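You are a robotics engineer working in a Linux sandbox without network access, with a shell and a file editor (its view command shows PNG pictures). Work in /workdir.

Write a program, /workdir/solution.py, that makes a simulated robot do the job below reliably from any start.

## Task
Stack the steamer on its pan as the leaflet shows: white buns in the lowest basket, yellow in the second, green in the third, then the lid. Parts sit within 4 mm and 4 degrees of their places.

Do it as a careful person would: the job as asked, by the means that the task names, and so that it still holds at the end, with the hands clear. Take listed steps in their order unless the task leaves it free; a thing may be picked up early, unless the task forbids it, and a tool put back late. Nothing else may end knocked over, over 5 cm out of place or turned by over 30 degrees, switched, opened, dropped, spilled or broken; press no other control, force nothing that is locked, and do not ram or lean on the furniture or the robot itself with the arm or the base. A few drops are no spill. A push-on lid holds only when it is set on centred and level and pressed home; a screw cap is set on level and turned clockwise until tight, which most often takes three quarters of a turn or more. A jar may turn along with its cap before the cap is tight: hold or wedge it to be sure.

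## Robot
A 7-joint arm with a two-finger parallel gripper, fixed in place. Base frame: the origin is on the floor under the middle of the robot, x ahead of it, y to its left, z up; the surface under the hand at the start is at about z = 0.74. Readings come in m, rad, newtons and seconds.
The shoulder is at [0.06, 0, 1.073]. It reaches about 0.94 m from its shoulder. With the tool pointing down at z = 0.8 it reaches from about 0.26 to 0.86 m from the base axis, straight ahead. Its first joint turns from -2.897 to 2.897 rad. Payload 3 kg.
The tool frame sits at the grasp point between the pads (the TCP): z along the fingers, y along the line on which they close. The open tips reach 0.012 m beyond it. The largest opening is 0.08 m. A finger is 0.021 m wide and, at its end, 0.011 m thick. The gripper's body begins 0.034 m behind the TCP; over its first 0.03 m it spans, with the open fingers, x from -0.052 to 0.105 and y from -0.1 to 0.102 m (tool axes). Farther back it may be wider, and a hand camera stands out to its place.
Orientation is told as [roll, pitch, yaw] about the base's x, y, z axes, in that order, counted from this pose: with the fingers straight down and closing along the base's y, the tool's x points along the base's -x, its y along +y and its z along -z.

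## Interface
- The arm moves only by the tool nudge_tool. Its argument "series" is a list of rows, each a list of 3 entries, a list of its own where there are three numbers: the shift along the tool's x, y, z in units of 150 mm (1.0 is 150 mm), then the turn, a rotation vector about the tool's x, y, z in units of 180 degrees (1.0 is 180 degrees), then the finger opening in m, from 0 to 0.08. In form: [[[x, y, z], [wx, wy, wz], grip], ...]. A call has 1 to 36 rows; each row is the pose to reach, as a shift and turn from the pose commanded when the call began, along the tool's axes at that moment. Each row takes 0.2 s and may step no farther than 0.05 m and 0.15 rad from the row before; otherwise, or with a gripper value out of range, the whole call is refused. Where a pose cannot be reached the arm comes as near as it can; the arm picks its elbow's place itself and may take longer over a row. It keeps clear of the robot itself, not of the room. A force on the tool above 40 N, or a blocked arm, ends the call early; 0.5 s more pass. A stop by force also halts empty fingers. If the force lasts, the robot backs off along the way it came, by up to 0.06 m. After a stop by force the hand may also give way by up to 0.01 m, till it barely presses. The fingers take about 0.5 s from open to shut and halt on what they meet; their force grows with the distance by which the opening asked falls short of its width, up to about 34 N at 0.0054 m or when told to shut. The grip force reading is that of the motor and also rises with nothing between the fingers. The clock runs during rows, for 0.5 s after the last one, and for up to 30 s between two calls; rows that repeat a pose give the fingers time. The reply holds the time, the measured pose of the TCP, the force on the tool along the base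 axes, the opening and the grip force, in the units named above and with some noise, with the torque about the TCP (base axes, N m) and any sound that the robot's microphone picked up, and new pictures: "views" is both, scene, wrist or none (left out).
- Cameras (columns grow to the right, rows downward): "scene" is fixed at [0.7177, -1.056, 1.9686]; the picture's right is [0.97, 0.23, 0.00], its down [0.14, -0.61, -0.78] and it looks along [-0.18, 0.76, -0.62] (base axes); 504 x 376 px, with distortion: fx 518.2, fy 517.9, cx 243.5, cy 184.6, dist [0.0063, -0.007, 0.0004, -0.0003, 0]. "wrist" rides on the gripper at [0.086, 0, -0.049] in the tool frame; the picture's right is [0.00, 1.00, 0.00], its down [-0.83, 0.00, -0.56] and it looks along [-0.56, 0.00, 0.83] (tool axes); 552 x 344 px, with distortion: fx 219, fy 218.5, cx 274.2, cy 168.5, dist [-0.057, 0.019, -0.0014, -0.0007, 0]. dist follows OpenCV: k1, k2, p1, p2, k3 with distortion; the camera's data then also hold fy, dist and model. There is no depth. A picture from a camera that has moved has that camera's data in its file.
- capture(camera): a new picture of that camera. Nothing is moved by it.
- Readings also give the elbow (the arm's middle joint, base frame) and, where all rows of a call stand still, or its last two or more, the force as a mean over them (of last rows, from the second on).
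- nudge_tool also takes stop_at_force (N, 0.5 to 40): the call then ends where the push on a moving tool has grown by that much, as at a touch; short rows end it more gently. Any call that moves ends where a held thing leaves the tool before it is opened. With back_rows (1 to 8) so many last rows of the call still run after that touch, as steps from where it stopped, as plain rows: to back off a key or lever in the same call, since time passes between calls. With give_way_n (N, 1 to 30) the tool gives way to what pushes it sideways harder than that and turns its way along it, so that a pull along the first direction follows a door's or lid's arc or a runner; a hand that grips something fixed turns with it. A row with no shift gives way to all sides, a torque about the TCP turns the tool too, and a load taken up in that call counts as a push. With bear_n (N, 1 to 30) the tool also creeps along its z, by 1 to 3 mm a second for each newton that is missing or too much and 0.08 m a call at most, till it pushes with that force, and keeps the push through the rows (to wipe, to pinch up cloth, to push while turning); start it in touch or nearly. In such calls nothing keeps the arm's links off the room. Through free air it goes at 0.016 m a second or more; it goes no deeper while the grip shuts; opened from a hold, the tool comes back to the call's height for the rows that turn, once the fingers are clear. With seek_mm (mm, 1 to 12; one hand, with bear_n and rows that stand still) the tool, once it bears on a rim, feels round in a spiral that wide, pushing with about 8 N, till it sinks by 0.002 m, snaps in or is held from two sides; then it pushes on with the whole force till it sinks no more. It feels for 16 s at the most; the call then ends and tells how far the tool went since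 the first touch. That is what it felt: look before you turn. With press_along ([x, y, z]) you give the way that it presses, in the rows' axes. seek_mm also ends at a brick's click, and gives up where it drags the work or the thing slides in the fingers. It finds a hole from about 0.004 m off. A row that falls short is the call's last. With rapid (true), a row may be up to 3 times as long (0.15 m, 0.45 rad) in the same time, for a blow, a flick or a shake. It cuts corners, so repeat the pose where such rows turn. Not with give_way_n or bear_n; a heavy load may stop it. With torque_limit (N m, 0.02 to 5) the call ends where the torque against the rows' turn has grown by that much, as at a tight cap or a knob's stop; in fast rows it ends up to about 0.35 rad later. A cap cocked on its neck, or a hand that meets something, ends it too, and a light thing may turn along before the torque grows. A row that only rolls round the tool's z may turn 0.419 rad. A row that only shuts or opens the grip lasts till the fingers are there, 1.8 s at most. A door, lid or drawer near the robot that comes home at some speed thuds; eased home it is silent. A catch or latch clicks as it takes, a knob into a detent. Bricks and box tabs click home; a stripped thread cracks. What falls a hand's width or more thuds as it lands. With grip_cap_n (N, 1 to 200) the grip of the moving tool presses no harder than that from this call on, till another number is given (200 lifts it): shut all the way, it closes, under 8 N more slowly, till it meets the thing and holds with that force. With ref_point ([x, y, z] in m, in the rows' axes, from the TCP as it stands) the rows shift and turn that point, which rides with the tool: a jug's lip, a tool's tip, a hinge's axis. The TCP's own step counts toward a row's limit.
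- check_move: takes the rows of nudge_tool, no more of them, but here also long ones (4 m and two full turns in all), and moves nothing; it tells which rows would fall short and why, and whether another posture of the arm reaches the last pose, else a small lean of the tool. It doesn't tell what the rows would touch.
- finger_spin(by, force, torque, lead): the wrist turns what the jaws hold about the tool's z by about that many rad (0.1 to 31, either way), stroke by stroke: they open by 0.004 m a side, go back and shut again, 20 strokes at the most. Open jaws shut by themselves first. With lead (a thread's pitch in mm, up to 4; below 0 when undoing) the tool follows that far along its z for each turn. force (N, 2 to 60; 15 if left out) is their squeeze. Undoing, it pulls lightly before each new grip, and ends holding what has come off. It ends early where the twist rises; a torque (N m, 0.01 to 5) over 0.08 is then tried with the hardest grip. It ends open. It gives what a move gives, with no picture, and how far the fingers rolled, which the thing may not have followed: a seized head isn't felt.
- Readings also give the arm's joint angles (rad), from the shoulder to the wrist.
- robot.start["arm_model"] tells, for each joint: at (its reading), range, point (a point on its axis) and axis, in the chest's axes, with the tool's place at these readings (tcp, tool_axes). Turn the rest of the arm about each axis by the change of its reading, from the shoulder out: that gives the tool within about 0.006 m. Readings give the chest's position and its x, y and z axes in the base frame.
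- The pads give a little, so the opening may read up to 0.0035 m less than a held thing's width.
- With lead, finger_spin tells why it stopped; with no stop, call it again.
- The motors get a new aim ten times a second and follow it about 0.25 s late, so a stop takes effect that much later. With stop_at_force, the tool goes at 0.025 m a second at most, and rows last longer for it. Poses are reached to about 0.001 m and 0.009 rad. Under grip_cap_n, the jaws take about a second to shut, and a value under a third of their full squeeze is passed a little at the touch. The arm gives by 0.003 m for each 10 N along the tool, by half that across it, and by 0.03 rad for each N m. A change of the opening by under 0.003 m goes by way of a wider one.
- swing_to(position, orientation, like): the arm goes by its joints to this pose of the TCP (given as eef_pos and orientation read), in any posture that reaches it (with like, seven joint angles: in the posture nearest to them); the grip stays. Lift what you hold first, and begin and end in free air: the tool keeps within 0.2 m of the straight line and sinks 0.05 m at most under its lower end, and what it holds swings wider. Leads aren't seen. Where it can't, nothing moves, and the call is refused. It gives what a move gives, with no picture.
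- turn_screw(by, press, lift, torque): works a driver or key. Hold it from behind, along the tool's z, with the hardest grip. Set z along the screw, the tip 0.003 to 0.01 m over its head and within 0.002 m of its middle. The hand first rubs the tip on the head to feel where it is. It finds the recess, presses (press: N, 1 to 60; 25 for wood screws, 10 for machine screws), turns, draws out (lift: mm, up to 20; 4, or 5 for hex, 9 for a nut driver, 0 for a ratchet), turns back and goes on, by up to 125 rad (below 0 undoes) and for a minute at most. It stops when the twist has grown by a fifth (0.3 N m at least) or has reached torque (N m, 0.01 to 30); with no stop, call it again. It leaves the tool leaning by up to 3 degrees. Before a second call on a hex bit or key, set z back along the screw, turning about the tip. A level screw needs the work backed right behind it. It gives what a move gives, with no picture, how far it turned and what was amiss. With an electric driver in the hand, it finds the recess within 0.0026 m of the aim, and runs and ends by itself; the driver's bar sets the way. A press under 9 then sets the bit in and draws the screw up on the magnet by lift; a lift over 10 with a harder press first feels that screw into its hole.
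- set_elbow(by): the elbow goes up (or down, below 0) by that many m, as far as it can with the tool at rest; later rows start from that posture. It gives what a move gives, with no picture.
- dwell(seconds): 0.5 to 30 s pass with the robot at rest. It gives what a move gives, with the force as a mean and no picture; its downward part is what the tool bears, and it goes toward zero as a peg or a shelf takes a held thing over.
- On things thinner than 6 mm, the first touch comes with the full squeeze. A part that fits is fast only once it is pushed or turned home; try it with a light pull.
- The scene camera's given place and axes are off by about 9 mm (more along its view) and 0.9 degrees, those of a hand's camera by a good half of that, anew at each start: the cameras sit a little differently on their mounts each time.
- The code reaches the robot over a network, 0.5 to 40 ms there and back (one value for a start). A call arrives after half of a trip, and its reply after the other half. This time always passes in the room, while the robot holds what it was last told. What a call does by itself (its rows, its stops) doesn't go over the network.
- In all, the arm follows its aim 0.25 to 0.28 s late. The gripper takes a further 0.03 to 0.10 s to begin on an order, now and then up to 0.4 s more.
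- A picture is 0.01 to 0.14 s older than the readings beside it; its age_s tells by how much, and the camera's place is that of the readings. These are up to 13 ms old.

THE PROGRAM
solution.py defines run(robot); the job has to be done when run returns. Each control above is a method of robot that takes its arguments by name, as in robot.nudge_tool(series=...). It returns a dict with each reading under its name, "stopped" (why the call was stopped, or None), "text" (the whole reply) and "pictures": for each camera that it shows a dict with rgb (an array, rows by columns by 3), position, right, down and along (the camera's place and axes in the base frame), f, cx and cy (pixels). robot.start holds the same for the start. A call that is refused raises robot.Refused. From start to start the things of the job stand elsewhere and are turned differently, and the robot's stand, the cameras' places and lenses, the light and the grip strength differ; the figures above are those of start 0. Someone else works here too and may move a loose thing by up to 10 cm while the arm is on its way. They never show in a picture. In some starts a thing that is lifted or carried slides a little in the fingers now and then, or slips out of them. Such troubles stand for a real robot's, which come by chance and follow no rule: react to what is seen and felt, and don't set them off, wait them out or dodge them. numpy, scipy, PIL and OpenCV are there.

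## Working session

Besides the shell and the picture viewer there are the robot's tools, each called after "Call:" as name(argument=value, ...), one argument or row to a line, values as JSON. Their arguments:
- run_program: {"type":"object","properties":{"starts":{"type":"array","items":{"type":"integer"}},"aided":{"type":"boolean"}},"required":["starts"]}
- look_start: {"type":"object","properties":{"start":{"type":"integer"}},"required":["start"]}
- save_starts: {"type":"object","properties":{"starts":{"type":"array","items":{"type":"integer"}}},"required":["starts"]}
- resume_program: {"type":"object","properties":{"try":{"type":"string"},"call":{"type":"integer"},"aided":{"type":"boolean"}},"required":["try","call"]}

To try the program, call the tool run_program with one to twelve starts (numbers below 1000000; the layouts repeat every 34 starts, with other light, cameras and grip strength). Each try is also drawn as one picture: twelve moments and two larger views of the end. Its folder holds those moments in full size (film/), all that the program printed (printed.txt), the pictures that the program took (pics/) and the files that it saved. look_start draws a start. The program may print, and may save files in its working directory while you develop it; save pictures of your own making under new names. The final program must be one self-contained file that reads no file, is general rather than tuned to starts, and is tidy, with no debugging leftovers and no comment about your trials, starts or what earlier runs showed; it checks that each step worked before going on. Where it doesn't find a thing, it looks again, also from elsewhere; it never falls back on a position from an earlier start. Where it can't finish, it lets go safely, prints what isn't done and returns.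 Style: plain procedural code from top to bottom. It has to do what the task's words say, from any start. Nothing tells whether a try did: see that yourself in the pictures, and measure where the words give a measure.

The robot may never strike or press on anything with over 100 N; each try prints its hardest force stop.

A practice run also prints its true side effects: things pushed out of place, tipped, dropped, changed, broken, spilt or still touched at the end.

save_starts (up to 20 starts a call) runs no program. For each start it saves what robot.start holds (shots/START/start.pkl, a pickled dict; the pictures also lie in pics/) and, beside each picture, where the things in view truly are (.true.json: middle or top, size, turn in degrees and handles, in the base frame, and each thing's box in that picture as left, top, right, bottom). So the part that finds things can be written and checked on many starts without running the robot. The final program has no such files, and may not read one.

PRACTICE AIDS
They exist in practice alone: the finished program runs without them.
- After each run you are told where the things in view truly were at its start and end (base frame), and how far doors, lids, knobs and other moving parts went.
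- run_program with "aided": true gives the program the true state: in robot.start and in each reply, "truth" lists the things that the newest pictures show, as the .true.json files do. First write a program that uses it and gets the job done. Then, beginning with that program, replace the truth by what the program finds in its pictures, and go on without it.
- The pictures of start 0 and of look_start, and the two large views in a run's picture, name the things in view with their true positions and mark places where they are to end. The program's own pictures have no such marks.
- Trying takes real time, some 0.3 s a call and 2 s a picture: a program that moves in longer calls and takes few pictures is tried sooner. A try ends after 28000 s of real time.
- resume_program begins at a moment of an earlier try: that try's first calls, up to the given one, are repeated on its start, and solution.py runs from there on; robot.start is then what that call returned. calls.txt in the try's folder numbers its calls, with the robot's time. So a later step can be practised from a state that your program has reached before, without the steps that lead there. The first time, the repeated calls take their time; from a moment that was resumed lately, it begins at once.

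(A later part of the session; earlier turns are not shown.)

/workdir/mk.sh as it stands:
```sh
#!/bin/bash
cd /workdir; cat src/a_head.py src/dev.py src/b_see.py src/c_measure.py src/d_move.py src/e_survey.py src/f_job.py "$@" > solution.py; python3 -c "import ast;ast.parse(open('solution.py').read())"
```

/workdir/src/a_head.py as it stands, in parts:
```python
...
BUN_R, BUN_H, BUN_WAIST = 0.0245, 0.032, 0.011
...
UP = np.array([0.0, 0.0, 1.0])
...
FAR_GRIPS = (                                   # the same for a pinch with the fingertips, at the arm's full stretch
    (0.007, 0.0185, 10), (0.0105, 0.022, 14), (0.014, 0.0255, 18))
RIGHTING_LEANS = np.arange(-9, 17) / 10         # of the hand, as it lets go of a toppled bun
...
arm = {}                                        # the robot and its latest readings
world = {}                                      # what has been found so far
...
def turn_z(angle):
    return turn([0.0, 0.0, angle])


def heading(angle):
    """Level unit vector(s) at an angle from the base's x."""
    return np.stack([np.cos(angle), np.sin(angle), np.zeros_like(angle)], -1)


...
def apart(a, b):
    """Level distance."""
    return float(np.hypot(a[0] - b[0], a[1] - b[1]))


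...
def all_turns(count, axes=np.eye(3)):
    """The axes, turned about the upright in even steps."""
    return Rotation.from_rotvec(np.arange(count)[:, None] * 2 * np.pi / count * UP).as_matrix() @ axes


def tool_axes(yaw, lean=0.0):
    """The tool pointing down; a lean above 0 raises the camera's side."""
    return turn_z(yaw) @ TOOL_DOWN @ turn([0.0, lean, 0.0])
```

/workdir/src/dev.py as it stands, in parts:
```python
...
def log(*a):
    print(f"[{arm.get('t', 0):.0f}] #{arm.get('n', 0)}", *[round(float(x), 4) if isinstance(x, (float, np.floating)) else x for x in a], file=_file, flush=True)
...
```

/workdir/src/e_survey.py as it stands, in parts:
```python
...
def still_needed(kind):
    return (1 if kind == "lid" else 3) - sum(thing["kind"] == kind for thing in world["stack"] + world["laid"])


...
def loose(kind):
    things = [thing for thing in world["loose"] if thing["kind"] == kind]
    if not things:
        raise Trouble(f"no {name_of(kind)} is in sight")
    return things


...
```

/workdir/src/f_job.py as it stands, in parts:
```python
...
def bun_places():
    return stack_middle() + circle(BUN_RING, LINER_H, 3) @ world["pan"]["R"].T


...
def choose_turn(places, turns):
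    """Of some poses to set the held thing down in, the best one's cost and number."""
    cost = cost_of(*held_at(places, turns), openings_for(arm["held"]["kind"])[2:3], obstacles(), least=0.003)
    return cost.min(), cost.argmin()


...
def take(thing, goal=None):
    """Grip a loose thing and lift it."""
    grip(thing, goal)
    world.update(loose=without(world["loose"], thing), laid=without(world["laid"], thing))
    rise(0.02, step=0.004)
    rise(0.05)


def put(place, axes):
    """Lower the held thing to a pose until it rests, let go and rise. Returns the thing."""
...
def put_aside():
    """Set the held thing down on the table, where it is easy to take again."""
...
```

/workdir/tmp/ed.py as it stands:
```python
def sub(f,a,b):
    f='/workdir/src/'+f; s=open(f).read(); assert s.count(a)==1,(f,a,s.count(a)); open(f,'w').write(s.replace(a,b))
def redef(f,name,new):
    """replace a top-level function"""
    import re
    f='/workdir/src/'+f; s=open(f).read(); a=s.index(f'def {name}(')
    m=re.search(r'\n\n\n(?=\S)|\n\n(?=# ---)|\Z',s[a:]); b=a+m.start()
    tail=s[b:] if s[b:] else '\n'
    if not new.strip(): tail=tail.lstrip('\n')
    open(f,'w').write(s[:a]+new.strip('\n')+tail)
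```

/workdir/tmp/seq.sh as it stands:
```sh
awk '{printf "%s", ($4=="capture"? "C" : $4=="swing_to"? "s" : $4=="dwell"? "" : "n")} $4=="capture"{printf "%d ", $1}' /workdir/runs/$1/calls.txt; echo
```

```bash
cd /workdir && sed -n 150,300p src/f_job.py; sed -n 130,145p runs/050_start270/calls.txt 2>/dev/null | cut -c1-150; ls runs | tail -15
```

```text
    x, y, z = arm["R"].T
    if held["kind"] == "basket":
        swung = [turn(angle * way) for angle, way in ((0, y), (0.15, y), (-0.15, y), (0.15, x), (-0.15, x))]
        pose = measure_basket(view, [(arm["p"] + R @ (place - arm["p"]), R @ axes) for R in swung], least=10)
    else:
        freedoms = np.array([[*way, 0, 0, 0] for way in (x, z, y)] + [[0, 0, 0, *way] for way in (x, y)])
        pose = measure_lid(view, place, axes, 0.012, freedoms)
    if pose:
        log("held", held["kind"], (pose[0] - place) @ arm["R"], np.degrees(Rotation.from_matrix(axes.T @ pose[1]).as_rotvec()))
        held.update(p=(pose[0] - arm["p"]) @ arm["R"], R=arm["R"].T @ pose[1])
    else: log("held not seen")  # dev


# ---------------------------------------------------------------- choosing how to hold things

def righting_grips(bun):
    """Like grips_for, for a toppled bun: best across its full width, and so that the hand can swing its top upwards."""
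    tilt, yaws = tilt_of(bun["R"]), np.arange(36) * np.pi / 18
    sides = turn([0, -tilt, 0]) @ all_turns(36)
    grips = [(np.array([x, 0, z]), lean, extra)
             for x, z, extra in ((0, 0.007, 0), (-0.008, 0.011, 4), (0.008, 0.011, 4))
             for lean in np.arange(-0.65, 1.0, 0.1)]
    grips += [(np.array([x, 0, z]), lean, extra) for x, z, extra in FAR_GRIPS for lean in (0.65, 0.8)]

    def cost(lean):
        upwards = np.cos(yaws) if tilt < 3 else np.sign(lean)
        tilt_left = tilt - upwards * (lean - np.where(upwards > 0, RIGHTING_LEANS[0], RIGHTING_LEANS[-1]))
        askew = np.abs(np.sin(tilt) * np.sin(yaws))
        return 8 * np.maximum(tilt_left - 0.7, 0) + 2 * (1 - lean * upwards) + 20 * askew

    return (np.concatenate([BUN_WAIST * UP - sides @ tool_axes(0, lean) @ middle for middle, lean, _ in grips]),
            np.concatenate([sides @ tool_axes(0, lean) for _, lean, _ in grips]),
            np.array([cost(lean) + extra for _, lean, extra in grips]))


def grips_for(thing):
    """Ways to hold a thing, by grip and side: the tool's places and axes in its frame, and costs."""
    kind, sides = thing["kind"], all_turns(36)
    if kind == "basket":
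        sides = all_turns(WALL_FACETS, turn_z(np.pi / WALL_FACETS))
        grips = [([0, side * WALL_R, 0.039], lean, 4 * lean) for side in (-1, 1) for lean in (0, 0.2)]
    elif kind == "lid":
        grips = [([0, 0, 0.039], lean, 4 * abs(lean)) for lean in (0, 0.12, 0.24, 0.36, -0.15)]
    else:
        grips = [(BUN_WAIST * UP - tool_axes(0, lean) @ [x, 0, z], lean, 2 * abs(lean) + extra)
                 for aside, z, extra in BUN_GRIPS for x in (-aside, aside)
                 for lean in (0, 0.1, 0.2, 0.3, 0.45, 0.6, 0.7, 0.8, 0.9, 1.0, -0.1, -0.2, -0.3, -0.4, -0.5, -0.57)]
        grips += [(BUN_WAIST * UP - tool_axes(0, lean) @ [x, 0, z], lean, cost)
                  for x, z, cost in FAR_GRIPS for lean in (0.6, 0.7, 0.8)]
        grips = [(offset, lean, cost) for offset, lean, cost in grips
                 if offset[2] - 0.012 * np.cos(lean) - 0.0095 * abs(np.sin(lean)) > 0.003]
    return (np.concatenate([sides @ offset for offset, _, _ in grips]),
            np.concatenate([sides @ tool_axes(0, lean) for _, lean, _ in grips]),
            np.outer([cost for _, _, cost in grips], np.ones(len(sides))))


def openings_for(kind):
    """The opening to come in with, a narrower one for tight places, one to let go, and the width when held."""
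    if kind in COLOURS:
        return 0.066, 0.055, 0.052, 0.0465
    return (0.036, 0.026, 0.026, 0.012) if kind == "basket" else (0.05, 0.04, 0.04, 0.0285)


def cost_of(places, axes, openings, rings, least=0.0003):
    """How awkward it is to come down on each pose; infinite where less than the least gap is left."""
    joints, span = posture(places, axes)
    fits = reachable(joints, span) & reachable(*posture(places + 0.04 * UP, axes))
    gap = np.zeros(len(places))
    if fits.any():
        gap[fits] = np.clip(clearance(places[fits], axes[fits], joints[fits], openings, rings), 0, 0.015)
    strain = 0.1 * np.abs(joints[:, 6] + 0.8) + 0.15 * roll_needed(joints) + 10 * np.maximum(0.27 - span, 0)
    wrists = (places - 0.26 * axes[..., 2])[:, None, :2]
    known = np.array([world["pan"]["p"][:2], arm["shoulder"][:2]] + world["area"])
    straying = 40 * np.maximum(np.linalg.norm(wrists - known, axis=2).min(axis=1) - 0.15, 0) * (axes[:, 2, 2] > -0.6)
    return np.where(gap > least, 0.007 / (gap + 0.001) + strain + straying + unease(joints), np.inf)


def choose_grip(thing, rings, goal=None):
    """The best (cost, place, axes, opening) to take a thing with, so that it can also reach its goal.

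    A goal is a place, axes, and the number of turns at which the thing looks the same.
    """
    offsets, axes, base = righting_grips(thing) if is_toppled(thing) else grips_for(thing)
    wide, narrow, release, width = openings_for(thing["kind"])
    if goal and not is_toppled(thing):
        place, pose, count = goal
        putting = cost_of(place + offsets @ pose.T, pose @ axes, [release], rings, least=0.004)
        putting = putting.reshape(len(base), count, -1).min(axis=1)
        base = base + np.tile(np.where(np.isfinite(putting), np.minimum(2 * putting, 7), 11), count)
    places, poses = thing["p"] + offsets @ thing["R"].T, thing["R"] @ axes
    cost = base.ravel() + [cost_of(places, poses, [wide, width], rings), cost_of(places, poses, [narrow], rings) + 0.4]
    which, best = np.unravel_index(cost.argmin(), cost.shape)
    return cost.min(), offsets[best], axes[best], (wide, narrow)[which]


def held_at(places, turns):
    """The tool poses that bring the held thing to these places and axes."""
    axes = turns @ arm["held"]["R"].T
    return places - axes @ arm["held"]["p"], axes


def choose_turn(places, turns):
    """Of some poses to set the held thing down in, the best one's cost and number."""
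    cost = cost_of(*held_at(places, turns), openings_for(arm["held"]["kind"])[2:3], obstacles(), least=0.003)
    return cost.min(), cost.argmin()


def upright_at(place, opening, rings):
    """The best (cost, axes) for the tool to stand upright at a place."""
    axes = all_turns(36, TOOL_DOWN)
    cost = cost_of(np.tile(place, (36, 1)), axes, [opening], rings)
    return cost.min(), axes[cost.argmin()]


# ---------------------------------------------------------------- taking and putting

def rise(height, step=0.012):
    place, axes = arm["aim"]
    place = pull_in_reach(place + height * UP, axes, margin=0.001)
    if glide(place, axes, step) and glide(place, axes, step):
        raise Trouble("the hand was stopped")


def grip(thing, goal=None):
    """Look at a thing from just above it, come down and shut the fingers on it."""
    kind, views = thing["kind"], []
    for attempt in range(4):
        cost, offset, axes, opening = choose_grip(thing, obstacles(thing), goal)
        if not np.isfinite(cost):
            raise Trouble(f"the fingers have no room round the {name_of(kind)}")
        log("grip", kind, cost, offset, np.degrees(yaw_of(axes)), np.degrees(tilt_of(-axes)), opening)
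        pose, before = thing["R"] @ axes, dict(thing)
        travel(pull_in_reach(thing["p"] + thing["R"] @ offset + 0.07 * UP, pose, margin=0.001), pose)
        views.append(photo())
        measure_again(thing, views)
        same_turn = np.abs(thing["R"] - before["R"]).max() < 0.1
        if same_turn and (attempt or cost < 2 or apart(before["p"], thing["p"]) < 0.002):
            break
    else:
        raise not_found(thing)
    place, pose = thing["p"] + thing["R"] @ offset, thing["R"] @ axes
    arm["grip"] = opening
    if creep(place + 0.04 * UP, pose, step=0.008, force=4) or creep(place, pose, step=0.005, force=4):
        avoid(arm["joints"])
        raise Trouble(f"the fingers met something on the way to the {name_of(kind)}")
    set_grip(0, cap=15 if kind in COLOURS else 200)
    log("closed", arm["width"], arm["p"] - place)
    off_waist = kind in COLOURS and (is_toppled(thing) or apart(place, thing["p"]) > 0.02)
    if not -0.005 < openings_for(kind)[3] - arm["width"] < (0.021 if off_waist else 0.005):
        avoid(arm["joints"])
        set_grip(opening)
130 241.3 s swing_to
131 242.3 s dwell
132 242.3 s capture
133 251.9 s nudge_tool
134 253.0 s nudge_tool
135 254.9 s swing_to
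136 256.8 s swing_to
137 257.8 s dwell
138 257.8 s capture
139 262.8 s swing_to
140 263.8 s dwell
141 263.8 s capture
142 265.4 s swing_to
143 266.4 s dwell
144 266.4 s capture
145 268.5 s swing_to
049_start259
049_start260
049_start261
050_start262
050_start263
050_start264
050_start265
050_start266
050_start267
050_start268
050_start269
050_start270
050_start271
050_start272
050_start273
```

```bash
cd /workdir && cat > tmp/res270.py <<'EOF'


def RESUME():
    world.update(mount=np.array([0, 0.0007, -0.0026, -0.0052, -0.0081, 0.0048]), table=0.7399,
                 gains=np.array([0.9868, 1, 1.0574], np.float32))
    world["pan"] = {"kind": "pan", "p": np.array([0.235, 0.401, 0.7399]), "R": turn_z(np.pi / 2)}
    world["stack"] = [{"kind": "basket", "p": np.array([0.235, 0.401, 0.8019]), "R": turn_z(np.radians(1))}]
    world["area"] = [np.array(a) for a in ((0.647, 0.634), (0.395, 0.43), (0.489, 0.483), (0.044, 0.348), (0.509, 0.34))]
    return 3, 1, False
EOF
./mk.sh tmp/res270.py; cat runs/050_start270/printed.txt | head -30; ls runs/050_start270 runs/050_start270/pics | head -30; cat tmp/inj3.py
```

```text
Looking again: the white bun is not where it was.
Looking again: the fingers have no room round the white bun.
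Looking again: the fingers have no room round the white bun.
Looking again: the fingers have no room round the white bun.
Looking again: the fingers have no room round the white bun.
Looking again: the fingers have no room round the white bun.
Looking again: the fingers have no room round the white bun.
Looking again: the fingers have no room round the white bun.
Looking again: the fingers have no room round the white bun.
Looking again: the fingers have no room round the white bun.
Looking again: the fingers have no room round the white bun.
Looking again: the fingers have no room round the white bun.
Looking again: the fingers have no room round the white bun.
Looking again: the fingers have no room round the white bun.
Looking again: the fingers have no room round the white bun.
Looking again: the fingers have no room round the white bun.
Looking again: the fingers have no room round the white bun.
Looking again: the fingers have no room round the white bun.
Not done. Not in place: 2 basket(s), 1 lid(s), 3 green bun(s), 3 yellow bun(s), 1 white bun(s).
runs/050_start270:
calls.txt
film
film.png
pics
printed.txt
solution.py

runs/050_start270/pics:
000_scene.json
000_scene.png
000_wrist.json
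000_wrist.png
003_wrist.json
003_wrist.png
007_wrist.json
007_wrist.png
010_wrist.json
010_wrist.png
014_wrist.json
014_wrist.png
017_wrist.json
017_wrist.png
021_wrist.json
021_wrist.png
025_wrist.json
025_wrist.png
028_wrist.json
028_wrist.png
033_wrist.json


_put = put
PLAN = {}
def put(place, axes):
    if not PLAN:
        rng = np.random.default_rng(int(abs(world["pan"]["p"][0]) * 1e6))
        PLAN["made"] = 1
        for _ in range(5):
            level = int(rng.integers(3))
            PLAN[COLOURS[level], level + 1, int(rng.integers(1, 4))] = rng.uniform(0.3, 0.98)
        log("PLAN", PLAN)
    kind = arm["held"]["kind"]
    key = (kind, len(world["stack"])) + ((still_needed(kind),) if kind in COLOURS else ())
    if key in PLAN and in_stack({"p": place}):
        share = PLAN.pop(key)
        tool, pose = held_at(place, axes)
        corners = [arm["joints"]] + plan_path(pull_in_reach(tool + 0.065 * UP, pose, margin=0.001), pose)
        joints = np.concatenate([np.linspace(a, b, 30)[1:] for a, b in zip(corners, corners[1:])])
        places, poses, _ = limbs_at(joints)
        way = np.r_[0, np.cumsum(np.linalg.norm(np.diff(places, axis=0), axis=1))]
        end = int(np.searchsorted(way, share * way[-1]))
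        for i in [i for i in range(end) if i % 29 in (14, 28)] + [end]:
            swing(places[i], poses[i], joints[i])
        log("DROP", kind, arm["p"], "stack", world["pan"]["p"], len(world["stack"]))
        arm["held"] = None
        set_grip(openings_for(kind)[0])
        arm["robot"].dwell(seconds=1); arm["robot"].capture(camera="wrist")
        raise Trouble(f"test drop of {kind}")
    return _put(place, axes)
```

Call:
resume_program(
  try="050_start270",
  call=138,
)

```text
start 270: the program ran to its end; ended at 871 s after 347 calls; force stops 0; side effects: none; picture: runs/051_start270/film.png
truly, at the start (base frame, m): steamer pan middle [0.235, 0.401, 0.775], turned -180.0 degrees; steamer basket middle [0.044, 0.348, 0.766], turned 1.0 degrees; white bun middle [0.395, 0.43, 0.76], turned 0.0 degrees; white bun middle [0.489, 0.483, 0.76], turned -137.0 degrees; white bun middle [0.647, 0.634, 0.756], turned -114.0 degrees; steamer basket middle [-0.178, 0.475, 0.766], turned 14.0 degrees; yellow bun middle [0.509, 0.34, 0.756], turned 88.0 degrees; yellow bun middle [0.36, 0.3, 0.756], turned -95.0 degrees; yellow bun middle [0.382, 0.661, 0.756], turned -76.0 degrees; steamer basket middle [0.034, 0.553, 0.766], turned 87.0 degrees; green bun middle [0.635, 0.303, 0.756], turned -102.0 degrees; green bun middle [0.382, 0.508, 0.76], turned 111.0 degrees; green bun middle [0.489, 0.71, 0.756], turned -61.0 degrees; woven lid middle [0.229, 0.615, 0.763], turned -6.0 degrees; leaflet middle [0.215, 0.819, 0.873], turned 2.0 degrees
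truly, at the end (base frame, m): steamer pan middle [0.235, 0.401, 0.775], turned -180.0 degrees; steamer basket middle [0.235, 0.402, 0.828], turned 0.0 degrees; steamer basket middle [0.235, 0.402, 0.916], turned 0.0 degrees; steamer basket middle [0.235, 0.401, 0.872], turned 0.0 degrees; woven lid middle [0.235, 0.402, 0.957], turned 0.0 degrees
The steamer is stacked.
```

```bash
cd /workdir && grep -n -E "grip white|closed|gripped|TROUBLE|aside|touch|inspect" runs/051_start270/log.txt | head -30 | cut -c1-170
```

```text
5:[283] #14 inspect white [0.2037 0.3821 0.8123] 0.0008 4 [(0.81, 0.5), (0.56, 0.37), (0.36, 0.19, 0.61, 93, -75, 0.67, 122, -90), (0.76, 0.47), (0.72, 0.47), (0.29, 0.18
6:[283] #14 inspect white [0.2354 0.4361 0.8123] 0.0015 4 [(0.81, 0.5), (0.56, 0.37), (0.36, 0.19, 0.61, 93, -75, 0.67, 122, -90), (0.76, 0.47), (0.72, 0.47), (0.29, 0.18
10:[304] #35 grip white 13.007 [-0.0085 -0.0049  0.0188] -150.0 22.9183 0.066
12:[330] #42 closed 0.0471 [-0.      0.0003  0.    ]
13:[331] #44 gripped [-0.0062 -0.0054  0.0026] 0.3913
15:[334] #46 aside 2.1216 [0.6125 0.5605 0.7399]
18:[344] #51 touch [ 0.0001  0.0007 -0.0001]
19:[350] #55 grip white 3.9934 [-0.0052 -0.003   0.022 ] -150.0 0.0 0.066
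21:[363] #61 closed 0.047 [0.0002 0.     0.0003]
22:[364] #63 gripped [-0.0059  0.0021  0.    ] 0.4773
26:[380] #72 touch [ 0.0003  0.0003 -0.0001]
28:[390] #79 inspect white [0.2039 0.3828 0.8123] 0.0007 1 [(0.56, 0.49), (0.74, 0.47), (0.76, 0.56)]
29:[390] #79 inspect white [0.2669 0.3833 0.8123] 0.0006 1 [(0.56, 0.49), (0.74, 0.47), (0.76, 0.56)]
30:[390] #79 inspect white [0.2339 0.437  0.8123] 0.0012 1 [(0.56, 0.49), (0.74, 0.47), (0.76, 0.56)]
36:[436] #93 closed 0.0113 [-0.0001 -0.0005  0.0006]
41:[452] #104 touch [0.0002 0.     0.0003]
46:[483] #119 closed 0.0457 [ 0.0002 -0.0006  0.0005]
47:[484] #121 gripped [-0.0007  0.0007  0.0001] 0.7436
51:[500] #130 touch [ 0.0004  0.0005 -0.0002]
53:[510] #137 inspect yellow [0.2353 0.4374 0.8563] 0.0002 1 [(0.86, 0.47), (0.0, 0.14, 0.0, 93, -150, 0.0, 122, -60)]
56:[528] #145 closed 0.0464 [0.0001 0.0002 0.0002]
57:[529] #147 gripped [-0.      0.0002 -0.    ] 0.9783
61:[544] #156 touch [0.     0.     0.0001]
63:[554] #163 inspect yellow [0.2356 0.4371 0.8563] 0.0006 1 [(0.99, 0.52), (1.0, 0.56), (0.0, 0.13, 0.0, 93, -105, 0.0, 65, 105)]
64:[554] #163 inspect yellow [0.2033 0.3828 0.8563] 0.0003 1 [(0.99, 0.52), (1.0, 0.56), (0.0, 0.13, 0.0, 93, -105, 0.0, 65, 105)]
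69:[579] #175 closed 0.047 [-0.0002 -0.0001 -0.0002]
70:[580] #177 gripped [-0.0003  0.0005 -0.    ] 0.9783
74:[596] #186 touch [-0.0005  0.0004  0.0002]
76:[606] #193 inspect yellow [0.2352 0.4371 0.8563] 0.0004 1 [(0.94, 0.55), (0.83, 0.52), (1.0, 0.51)]
77:[606] #193 inspect yellow [0.2027 0.3825 0.8563] 0.0009 1 [(0.94, 0.55), (0.83, 0.52), (1.0, 0.51)]
```

View /workdir/runs/051_start270/film.png

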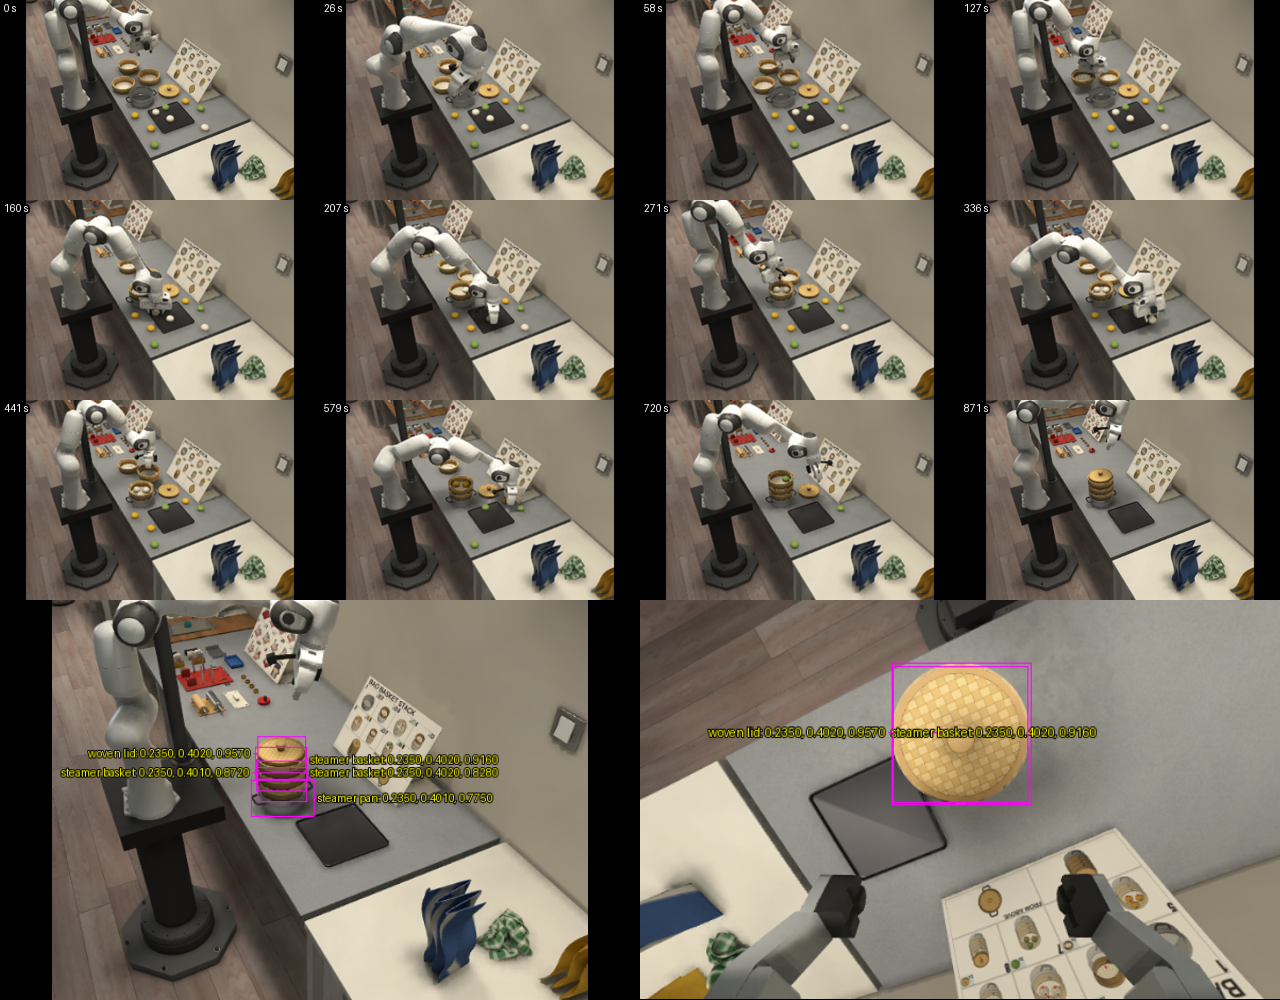

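```bash
cd /workdir && sed -n 1,22p runs/051_start270/log.txt | cut -c1-330; for c in 126 132 138; do ls runs/050_start270/pics | grep -E "^$c" ; done; bash tmp/seq.sh 050_start270 | head -20 | cut -c1-400
```

```text
[264] #5 liner follow_top 15 16
[272] #8 liner follow_top 18 18
[278] #11 liner follow_top 23 23
[283] #14 liner follow_top 22 22
[283] #14 inspect white [0.2037 0.3821 0.8123] 0.0008 4 [(0.81, 0.5), (0.56, 0.37), (0.36, 0.19, 0.61, 93, -75, 0.67, 122, -90), (0.76, 0.47), (0.72, 0.47), (0.29, 0.18, 0.47, 93, -105, 0.6, 122, -30), (0.96, 0.5), (0.71, 0.53), (0.62, 0.52), (0.64, 0.51)]
[283] #14 inspect white [0.2354 0.4361 0.8123] 0.0015 4 [(0.81, 0.5), (0.56, 0.37), (0.36, 0.19, 0.61, 93, -75, 0.67, 122, -90), (0.76, 0.47), (0.72, 0.47), (0.29, 0.18, 0.47, 93, -105, 0.6, 122, -30), (0.96, 0.5), (0.71, 0.53), (0.62, 0.52), (0.64, 0.51)]
[304] #35 pan [0.235  0.401  0.7399] ('tray', (array([0.465 , 0.4985]), 0)) ('leaflet', (array([0.22 , 0.726]), 92))
[304] #35 loose basket(0.034,0.551)0.93 basket(-0.177,0.475)0.89 lid(0.229,0.614)1.00 green(0.382,0.507)1.00 green(0.634,0.302)1.00 green(0.488,0.707)1.00 yellow(0.360,0.300)1.00 yellow(0.508,0.340)1.00 yellow(0.382,0.659)1.00 white(0.649,0.633)1.00
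[304] #35 others white(0.034,0.551)0.34 white(0.222,0.989)0.29
[304] #35 grip white 13.007 [-0.0085 -0.0049  0.0188] -150.0 22.9183 0.066
[321] #39 seen white [0.6473 0.6342 0.7399] moved [-0.0017  0.0007  0.    ] [(0.79, 0.47)]
[330] #42 closed 0.0471 [-0.      0.0003  0.    ]
[331] #44 gripped [-0.0062 -0.0054  0.0026] 0.3913
[334] #46 put cost inf
[334] #46 aside 2.1216 [0.6125 0.5605 0.7399]
[334] #46 way 1 0.005 0.0775 [[0.603, 0.561, 0.824]]
[344] #51 stopped stopped in row 5: the force on the tool changed by as much as was asked; the commanded pos [0.6029 0.5613 0.7586] [0.0, 0.7, -0.2] 2
[344] #51 touch [ 0.0001  0.0007 -0.0001]
[350] #55 grip white 3.9934 [-0.0052 -0.003   0.022 ] -150.0 0.0 0.066
[356] #58 seen white [0.6136 0.5612 0.7399] moved [0.0011 0.0007 0.    ] [(0.9, 0.38)]
[363] #61 closed 0.047 [0.0002 0.     0.0003]
[364] #63 gripped [-0.0059  0.0021  0.    ] 0.4773
sC3 sC6 sC9 sC12 sC15 sC18 sC21 sC24 ssC28 sC31 sC34 sC37 sC40 sC43 sC46 sC49 ssC53 sC56 nnnnnssC65 nnnnnnnnsC76 sssC81 nnnC86 nnsssnnnnnnnnsC102 sssC107 nnnC112 nnsssnnnnnnnnsC128 ssC132 nnssC138 sC141 sC144 sC147 sC150 sC153 sC156 sC159 nnssC165 sC168 sC171 sC174 sC177 sC180 sC183 sC186 nnssC192 sC195 sC198 sC201 sC204 sC207 sC210 sC213 nnssC219 sC222 sC225 sC228 sC231 sC234 sC237 sC240 nnssC246
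```

```bash
cd /workdir && cp tmp/res270.py tmp/res270b.py && cat >> tmp/res270b.py <<'EOF'


_add_bun, _grips_for, STAGED = add_bun, grips_for, []
def add_bun(colour):
    global grips_for
    key = (colour, still_needed(colour))
    if key in STAGED or len(STAGED) >= 5:
        return _add_bun(colour)
    STAGED.append(key)
    def far_only(thing):
        x, z, cost = FAR_GRIPS[2]
        sides = all_turns(36)
        grips = [(BUN_WAIST * UP - tool_axes(0, lean) @ [x, 0, z], lean, 0) for lean in (0.7,)]
        return (np.concatenate([sides @ o for o, _, _ in grips]), np.concatenate([sides @ tool_axes(0, l) for _, l, _ in grips]),
                np.outer([c for _, _, c in grips], np.ones(36)))
    bun = max(loose(colour), key=lambda b: apart(b["p"], arm["shoulder"]))
    grips_for = far_only
    try:
        take(bun)
    finally:
        grips_for = _grips_for
    turns = all_turns(72)
    for r in np.arange(0.916, 0.86, -0.002):
        spot = arm["shoulder"] * [1, 1, 0] + (r - 0.004 * (len(STAGED) - 1)) * heading(np.radians(50)) + world["table"] * UP
        cost, i = choose_turn(spot, turns)
        if np.isfinite(cost):
            break
    log("STAGE", colour, spot, apart(spot, arm["shoulder"]), cost)
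    thing = put(spot, turns[i])
    thing["R"] = np.eye(3)
    world["loose"].append(thing)
    top = world["stack"][-1]["p"]
    take(thing, (bun_places()[0], world["pan"]["R"], 36))
    log("FETCHED")
    put_aside()
EOF
./mk.sh tmp/res270b.py
```

```text
(no output)
```

Call:
resume_program(
  try="050_start270",
  call=138,
)

```text
start 270: the program ran to its end; ended at 1291 s after 600 calls; force stops 0; side effects: none; picture: runs/052_start270/film.png
truly, at the start (base frame, m): steamer pan middle [0.235, 0.401, 0.775], turned -180.0 degrees; steamer basket middle [0.044, 0.348, 0.766], turned 1.0 degrees; white bun middle [0.395, 0.43, 0.76], turned 0.0 degrees; white bun middle [0.489, 0.483, 0.76], turned -137.0 degrees; white bun middle [0.647, 0.634, 0.756], turned -114.0 degrees; steamer basket middle [-0.178, 0.475, 0.766], turned 14.0 degrees; yellow bun middle [0.509, 0.34, 0.756], turned 88.0 degrees; yellow bun middle [0.36, 0.3, 0.756], turned -95.0 degrees; yellow bun middle [0.382, 0.661, 0.756], turned -76.0 degrees; steamer basket middle [0.034, 0.553, 0.766], turned 87.0 degrees; green bun middle [0.635, 0.303, 0.756], turned -102.0 degrees; green bun middle [0.382, 0.508, 0.76], turned 111.0 degrees; green bun middle [0.489, 0.71, 0.756], turned -61.0 degrees; woven lid middle [0.229, 0.615, 0.763], turned -6.0 degrees; leaflet middle [0.215, 0.819, 0.873], turned 2.0 degrees
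truly, at the end (base frame, m): steamer pan middle [0.235, 0.401, 0.775], turned -180.0 degrees; steamer basket middle [0.235, 0.401, 0.828], turned 0.0 degrees; steamer basket middle [0.235, 0.402, 0.916], turned 0.0 degrees; steamer basket middle [0.235, 0.402, 0.872], turned 0.0 degrees; woven lid middle [0.235, 0.401, 0.957], turned 0.0 degrees
truly, parts that move: light switch rocker turns from -7 (shut) to 7 (open) degrees: -7 at the start, -7 to -7 on the way, -7 at the end
Looking again: the fingers missed the white bun.
Looking again: the fingers missed the yellow bun.
Looking again: the fingers missed the yellow bun.
Looking again: the fingers missed the yellow bun.
Looking again: the arm was held up.
Looking again: the fingers missed the green bun.
The steamer is stacked.
```

```bash
cd /workdir && grep -E "grip (white|yellow|green)|closed|gripped|TROUBLE|STAGE|FETCH|seen (white|yellow|green)|REFUSED|SHORT" runs/052_start270/log.txt | head -90 | cut -c1-150
```

```text
[306] #35 grip white 0.9364 [-0.     -0.0271  0.0215] 90.0 40.107 0.066
[320] #39 seen white [0.6473 0.6338 0.7399] moved [-0.0007  0.0005  0.    ] [(0.99, 0.56)]
[330] #42 closed 0.0 [ 0.0001 -0.0003  0.0003]
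[331] #43 TROUBLE the fingers missed the white bun
[366] #71 grip white 13.1839 [0.0009 0.0005 0.0202] 30.0 34.3775 0.066
[386] #75 seen white [0.646  0.6433 0.7399] moved [-0.0028 -0.0004  0.    ] [(1.0, 0.46)]
[386] #75 grip white 12.8093 [0.0009 0.0005 0.0202] 30.0 34.3775 0.066
[389] #78 seen white [0.646  0.6431 0.7399] moved [ 0.     -0.0002  0.    ] [(1.0, 0.47)]
[397] #81 closed 0.0465 [ 0.0002 -0.0006  0.    ]
[398] #83 gripped [0.0003 0.001  0.0002] 0.8444
[418] #94 grip white 3.6689 [-0.0066 -0.0024  0.0213] 20.0 5.7296 0.066
[423] #97 seen white [0.6122 0.5603 0.7399] moved [-0.0003 -0.0002  0.    ] [(1.0, 0.37)]
[429] #100 closed 0.0465 [ 0.0004 -0.0006  0.0003]
[430] #102 gripped [0.0001 0.0008 0.    ] 0.913
[455] #118 grip white 5.2593 [0.0052 0.003  0.022 ] 30.0 0.0 0.055
[466] #121 seen white [0.2038 0.3829 0.8123] moved [-0.0017 -0.0009  0.    ] [(0.89, 0.38)]
[473] #124 closed 0.0467 [ 0.0002 -0.0005  0.0004]
[474] #126 gripped [-0.0001  0.0004  0.    ] 0.7857
[542] #154 closed 0.0114 [-0.0006  0.0004  0.0001]
[570] #172 grip yellow 1.5504 [ 0.0047 -0.0267  0.0215] 100.0 40.107 0.066
[578] #177 seen yellow [0.3821 0.6603 0.7399] moved [0.0006 0.002  0.    ] [(1.0, 0.48)]
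[586] #180 closed 0.0 [ 0.0009 -0.0003 -0.0001]
[588] #181 TROUBLE the fingers missed the yellow bun
[624] #209 grip yellow 4.1152 [ 0.0066 -0.0024  0.0213] -20.0 5.7296 0.066
[647] #213 seen yellow [0.3592 0.2994 0.7399] moved [-0.0016  0.0007  0.    ] [(1.0, 0.42)]
[654] #216 closed 0.0458 [ 0.0003  0.0003 -0.0005]
[655] #218 gripped [-0.0003 -0.0002  0.    ] 0.7895
[680] #238 grip yellow 1.2323 [ 0.0093 -0.0255  0.0215] 110.0 40.107 0.066
[691] #244 seen yellow [0.3797 0.6719 0.7399] moved [0.0004 0.0022 0.    ] [(1.0, 0.51)]
[700] #247 closed 0.0 [ 0.0004 -0.     -0.0004]
[702] #248 TROUBLE the fingers missed the yellow bun
[736] #276 grip yellow 3.7096 [0.0012 0.007  0.0213] -100.0 5.7296 0.066
[756] #280 seen yellow [0.5087 0.3406 0.7399] moved [0.0007 0.0006 0.    ] [(1.0, 0.4)]
[763] #283 closed 0.0468 [ 0.0001 -0.0006 -0.0002]
[764] #285 gripped [ 0.0003 -0.      0.    ] 0.9783
[789] #301 grip yellow 1.4128 [ 0.0136 -0.0235  0.0215] 120.0 40.107 0.066
[796] #306 seen yellow [0.3723 0.6869 0.7399] moved [0.0005 0.002  0.    ] [(1.0, 0.48)]
[805] #309 closed 0.0001 [ 0.0003 -0.0001  0.    ]
[806] #310 TROUBLE the fingers missed the yellow bun
[839] #338 grip yellow 4.3493 [-0.0012 -0.007   0.0213] -100.0 5.7296 0.066
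[858] #342 seen yellow [0.3665 0.6995 0.7399] moved [0.0002 0.0029 0.    ] [(1.0, 0.42)]
[858] #342 grip yellow 4.3866 [-0.0012 -0.007   0.0213] -100.0 5.7296 0.066
[864] #345 seen yellow [0.3667 0.6993 0.7399] moved [ 0.0002 -0.0001  0.    ] [(1.0, 0.43)]
[871] #348 closed 0.0463 [ 0.0004 -0.0003 -0.    ]
[872] #350 gripped [-0.0017 -0.      0.0002] 0.6829
[921] #376 REFUSED it found no way there; nothing moved [ 2.0567 -0.1146  0.      2.6912 -1.1715  0.2519  1.5997]
[921] #376 TROUBLE the arm was held up
[991] #422 closed 0.0116 [-0.0006 -0.0002  0.    ]
[1018] #440 grip green 1.7812 [ 0.0136 -0.0235  0.0215] 120.0 40.107 0.066
[1026] #445 seen green [0.489  0.71   0.7399] moved [0.001  0.0022 0.    ] [(1.0, 0.55)]
[1035] #448 closed 0.0 [-0.      0.0002  0.0003]
[1037] #449 TROUBLE the fingers missed the green bun
[1072] #476 grip green 10.0095 [0.0108 0.0062 0.0197] -150.0 11.4592 0.066
[1098] #480 seen green [0.3822 0.5079 0.7439] moved [0.0001 0.0005 0.    ] [(1.0, 0.44)]
[1104] #483 closed 0.0461 [0.0001 0.0002 0.0001]
[1105] #485 gripped [-0.0001 -0.     -0.    ] 0.7959
[1133] #500 grip green 9.6263 [-0.0034 -0.0093  0.0226] 70.0 17.1887 0.066
[1144] #504 seen green [0.4826 0.7192 0.7399] moved [-0.0001  0.0024  0.    ] [(1.0, 0.3)]
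[1144] #504 grip green 10.8986 [-0.0034 -0.0093  0.0226] 70.0 17.1887 0.066
[1147] #507 seen green [0.4825 0.7191 0.7399] moved [-0.0001 -0.0001  0.    ] [(1.0, 0.3)]
[1154] #510 closed 0.0467 [-0.0005  0.0001 -0.0002]
[1156] #512 gripped [ 0.0002 -0.0003  0.0001] 0.7826
[1184] #528 grip green 4.0266 [0.0071 0.     0.0213] 180.0 5.7296 0.066
[1194] #533 seen green [0.6353 0.3025 0.7399] moved [0.0006 0.0011 0.    ] [(1.0, 0.35)]
[1202] #536 closed 0.0459 [ 0.0001 -0.0005  0.0002]
[1203] #538 gripped [ 0.0002 -0.0004  0.    ] 0.9348
[1246] #571 closed 0.0285 [-0.0005  0.0003  0.0007]
```

```bash
cd /workdir && sed -e 's/FAR_GRIPS\[2\]/FAR_GRIPS[len(STAGED) % 2]/; s/len(STAGED) >= 5/len(STAGED) >= 7/; s/(r - 0.004 \* (len(STAGED) - 1))/(r - 0.001 * (len(STAGED) - 1))/' tmp/res270b.py > tmp/res270c.py && python3 - <<'EOF'
import sys; sys.path.insert(0,'tmp')
from ed import sub
sub('a_head.py', "(0.007, 0.0185, 10), (0.0105, 0.022, 14), (0.014, 0.0255, 18))", "(0.007, 0.0185, 10), (0.0105, 0.022, 14))")
EOF
./mk.sh tmp/res270c.py
```

```text
(no output)
```

Call:
resume_program(
  try="050_start270",
  call=138,
)

```text
start 270: the program ran to its end; ended at 2024 s after 989 calls; force stops 0; side effects: none; picture: runs/053_start270/film.png
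truly, at the start (base frame, m): steamer pan middle [0.235, 0.401, 0.775], turned -180.0 degrees; steamer basket middle [0.044, 0.348, 0.766], turned 1.0 degrees; white bun middle [0.395, 0.43, 0.76], turned 0.0 degrees; white bun middle [0.489, 0.483, 0.76], turned -137.0 degrees; white bun middle [0.647, 0.634, 0.756], turned -114.0 degrees; steamer basket middle [-0.178, 0.475, 0.766], turned 14.0 degrees; yellow bun middle [0.509, 0.34, 0.756], turned 88.0 degrees; yellow bun middle [0.36, 0.3, 0.756], turned -95.0 degrees; yellow bun middle [0.382, 0.661, 0.756], turned -76.0 degrees; steamer basket middle [0.034, 0.553, 0.766], turned 87.0 degrees; green bun middle [0.635, 0.303, 0.756], turned -102.0 degrees; green bun middle [0.382, 0.508, 0.76], turned 111.0 degrees; green bun middle [0.489, 0.71, 0.756], turned -61.0 degrees; woven lid middle [0.229, 0.615, 0.763], turned -6.0 degrees; leaflet middle [0.215, 0.819, 0.873], turned 2.0 degrees
truly, at the end (base frame, m): steamer pan middle [0.235, 0.401, 0.775], turned -180.0 degrees; steamer basket middle [0.235, 0.402, 0.828], turned 0.0 degrees; steamer basket middle [0.235, 0.401, 0.916], turned 0.0 degrees; steamer basket middle [0.235, 0.401, 0.872], turned 0.0 degrees; green bun middle [0.204, 0.383, 0.916], turned -102.0 degrees; green bun middle [0.235, 0.438, 0.916], turned -19.0 degrees; green bun middle [0.466, 0.767, 0.756], turned -51.0 degrees; woven lid middle [0.229, 0.615, 0.763], turned -6.0 degrees
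truly, parts that move: light switch rocker turns from -7 (shut) to 7 (open) degrees: -7 at the start, -7 to -7 on the way, -7 at the end
Looking again: the fingers missed the white bun.
Looking again: the fingers missed the yellow bun.
Looking again: the fingers missed the yellow bun.
Looking again: the arm was held up.
Looking again: the yellow bun slipped out.
Looking again: the fingers missed the green bun.
Looking again: the fingers missed the green bun.
Looking again: the fingers missed the green bun.
Looking again: the fingers have no room round the green bun.
Looking again: the fingers have no room round the green bun.
Looking again: the fingers have no room round the green bun.
Looking again: the fingers have no room round the green bun.
Looking again: the fingers have no room round the green bun.
Looking again: the fingers have no room round the green bun.
Looking again: the fingers have no room round the green bun.
Looking again: the fingers have no room round the green bun.
Looking again: the fingers have no room round the green bun.
Looking again: the fingers have no room round the green bun.
Looking again: the fingers have no room round the green bun.
Looking again: the fingers have no room round the green bun.
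Looking again: the fingers have no room round the green bun.
Looking again: the fingers have no room round the green bun.
Looking again: the fingers have no room round the green bun.
Looking again: the fingers have no room round the green bun.
Looking again: the fingers have no room round the green bun.
Not done. Not in place: 1 lid(s), 1 green bun(s).
```

```bash
cd /workdir && grep -E "grip (white|yellow|green)|closed|TROUBLE|STAGE|FETCH|seen (white|yellow|green)|REFUSED|SHORT" runs/053_start270/log.txt | head -100 | cut -c1-120
```

```text
[305] #35 grip white 0.9486 [-0.     -0.0222  0.0211] 90.0 40.107 0.066
[320] #39 seen white [0.6474 0.6334 0.7399] moved [-0.0006 -0.0007  0.    ] [(1.0, 0.55)]
[330] #42 closed 0.0003 [-0.     -0.0003 -0.0002]
[331] #43 TROUBLE the fingers missed the white bun
[367] #71 grip white 13.3437 [0.0001 0.     0.0202] 30.0 40.107 0.066
[384] #75 seen white [0.6495 0.6495 0.7399] moved [-0.0034 -0.0001  0.    ] [(1.0, 0.48)]
[384] #75 grip white 12.9911 [0.0001 0.     0.0202] 30.0 40.107 0.066
[387] #78 seen white [0.6495 0.6495 0.7399] moved [-0.     -0.0001  0.    ] [(1.0, 0.49)]
[395] #81 closed 0.0469 [ 0.0003 -0.0002 -0.0006]
[416] #94 grip white 3.6198 [-0.0056 -0.0021  0.022 ] 20.0 0.0 0.066
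[422] #98 seen white [0.6123 0.5605 0.7399] moved [-0.0002  0.      0.    ] [(0.96, 0.41)]
[430] #101 closed 0.0458 [-0.0002 -0.0001  0.0001]
[502] #135 closed 0.0112 [ 0.0001 -0.0001 -0.0002]
[529] #153 grip yellow 1.3752 [ 0.0059 -0.0162  0.0206] 110.0 40.107 0.066
[537] #159 seen yellow [0.3824 0.6605 0.7399] moved [0.0009 0.0014 0.    ] [(1.0, 0.47)]
[546] #162 closed 0.0 [-0.0002  0.0001 -0.    ]
[547] #163 TROUBLE the fingers missed the yellow bun
[580] #191 grip yellow 4.1544 [ 0.0066 -0.0024  0.0213] -20.0 5.7296 0.066
[599] #195 seen yellow [0.3591 0.2995 0.7399] moved [-0.0016  0.001   0.    ] [(1.0, 0.4)]
[606] #198 closed 0.0456 [ 0.0002 -0.0001  0.0006]
[633] #216 grip yellow 1.5872 [ 0.0111 -0.0192  0.0211] 120.0 40.107 0.066
[643] #222 seen yellow [0.3741 0.6855 0.7399] moved [-0.0001  0.0023  0.    ] [(1.0, 0.47)]
[652] #225 closed 0.0 [0.0005 0.0002 0.0003]
[653] #226 TROUBLE the fingers missed the yellow bun
[689] #254 grip yellow 3.718 [0.0021 0.0056 0.022 ] -110.0 0.0 0.066
[709] #258 seen yellow [0.5087 0.3403 0.7399] moved [0.0005 0.001  0.    ] [(1.0, 0.32)]
[716] #261 closed 0.046 [ 0.0004 -0.0002  0.    ]
[742] #279 grip yellow 1.6597 [ 0.003  -0.017   0.0206] 100.0 40.107 0.066
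[748] #283 seen yellow [0.3661 0.7037 0.7399] moved [0.0003 0.0025 0.    ] [(1.0, 0.46)]
[755] #286 closed 0.0433 [ 0.0006 -0.0002  0.0005]
[760] #290 STAGE yellow [0.6391 0.6903 0.7399] 0.901 1.4645
[766] #292 REFUSED it found no way there; nothing moved [ 0.8675  1.1483  0.      1.0365 -0.1926  0.264  -2.8942]
[766] #292 TROUBLE the arm was held up
[775] #299 TROUBLE the yellow bun slipped out
[820] #335 grip yellow 3.7498 [0.0045 0.0054 0.0213] -130.0 5.7296 0.066
[840] #339 seen yellow [0.5098 0.3243 0.7399] moved [0.0004 0.0006 0.    ] [(1.0, 0.38)]
[848] #342 closed 0.0465 [-0.0003 -0.0003  0.0001]
[906] #376 closed 0.0112 [ 0.0001  0.0001 -0.0002]
[935] #394 grip green 1.6207 [ 0.0111 -0.0192  0.0211] 120.0 40.107 0.066
[944] #400 seen green [0.489  0.7102 0.7399] moved [0.0006 0.0027 0.    ] [(1.0, 0.57)]
[953] #403 closed 0.0 [ 0.0001  0.0002 -0.0002]
[955] #404 TROUBLE the fingers missed the green bun
[990] #431 grip green 10.6886 [0.0108 0.0062 0.0197] -150.0 11.4592 0.066
[1013] #435 seen green [0.3823 0.5077 0.7439] moved [0.0014 0.001  0.    ] [(1.0, 0.4)]
[1022] #438 closed 0.0461 [-0.0002  0.0001 -0.0005]
[1050] #455 grip green 1.4075 [ 0.0059 -0.0162  0.0206] 110.0 40.107 0.066
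[1062] #459 seen green [0.4803 0.7246 0.7399] moved [0.0006 0.0028 0.    ] [(1.0, 0.52)]
[1072] #462 closed 0.0 [ 0.0006 -0.0004  0.0001]
[1073] #463 TROUBLE the fingers missed the green bun
[1108] #490 grip green 3.732 [0.0061 0.0035 0.0213] -150.0 5.7296 0.066
[1127] #494 seen green [0.6352 0.3024 0.7399] moved [0.0007 0.0014 0.    ] [(0.99, 0.41)]
[1133] #497 closed 0.046 [ 0.     -0.0005 -0.0003]
[1160] #515 grip green 0.8737 [ 0.0076 -0.0209  0.0211] 110.0 40.107 0.066
[1168] #520 seen green [0.473  0.751  0.7399] moved [0.0004 0.0031 0.    ] [(1.0, 0.56)]
[1177] #523 closed 0.0002 [-0.0003 -0.0006  0.    ]
[1179] #524 TROUBLE the fingers missed the green bun
[1211] #551 TROUBLE the fingers have no room round the green bun
[1259] #578 TROUBLE the fingers have no room round the green bun
[1306] #605 TROUBLE the fingers have no room round the green bun
[1356] #632 TROUBLE the fingers have no room round the green bun
[1407] #659 TROUBLE the fingers have no room round the green bun
[1457] #686 TROUBLE the fingers have no room round the green bun
[1506] #713 TROUBLE the fingers have no room round the green bun
[1555] #740 TROUBLE the fingers have no room round the green bun
[1605] #767 TROUBLE the fingers have no room round the green bun
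[1654] #794 TROUBLE the fingers have no room round the green bun
[1703] #821 TROUBLE the fingers have no room round the green bun
[1751] #848 TROUBLE the fingers have no room round the green bun
[1802] #875 TROUBLE the fingers have no room round the green bun
[1851] #902 TROUBLE the fingers have no room round the green bun
[1898] #929 TROUBLE the fingers have no room round the green bun
[1947] #956 TROUBLE the fingers have no room round the green bun
[1999] #983 TROUBLE the fingers have no room round the green bun
```

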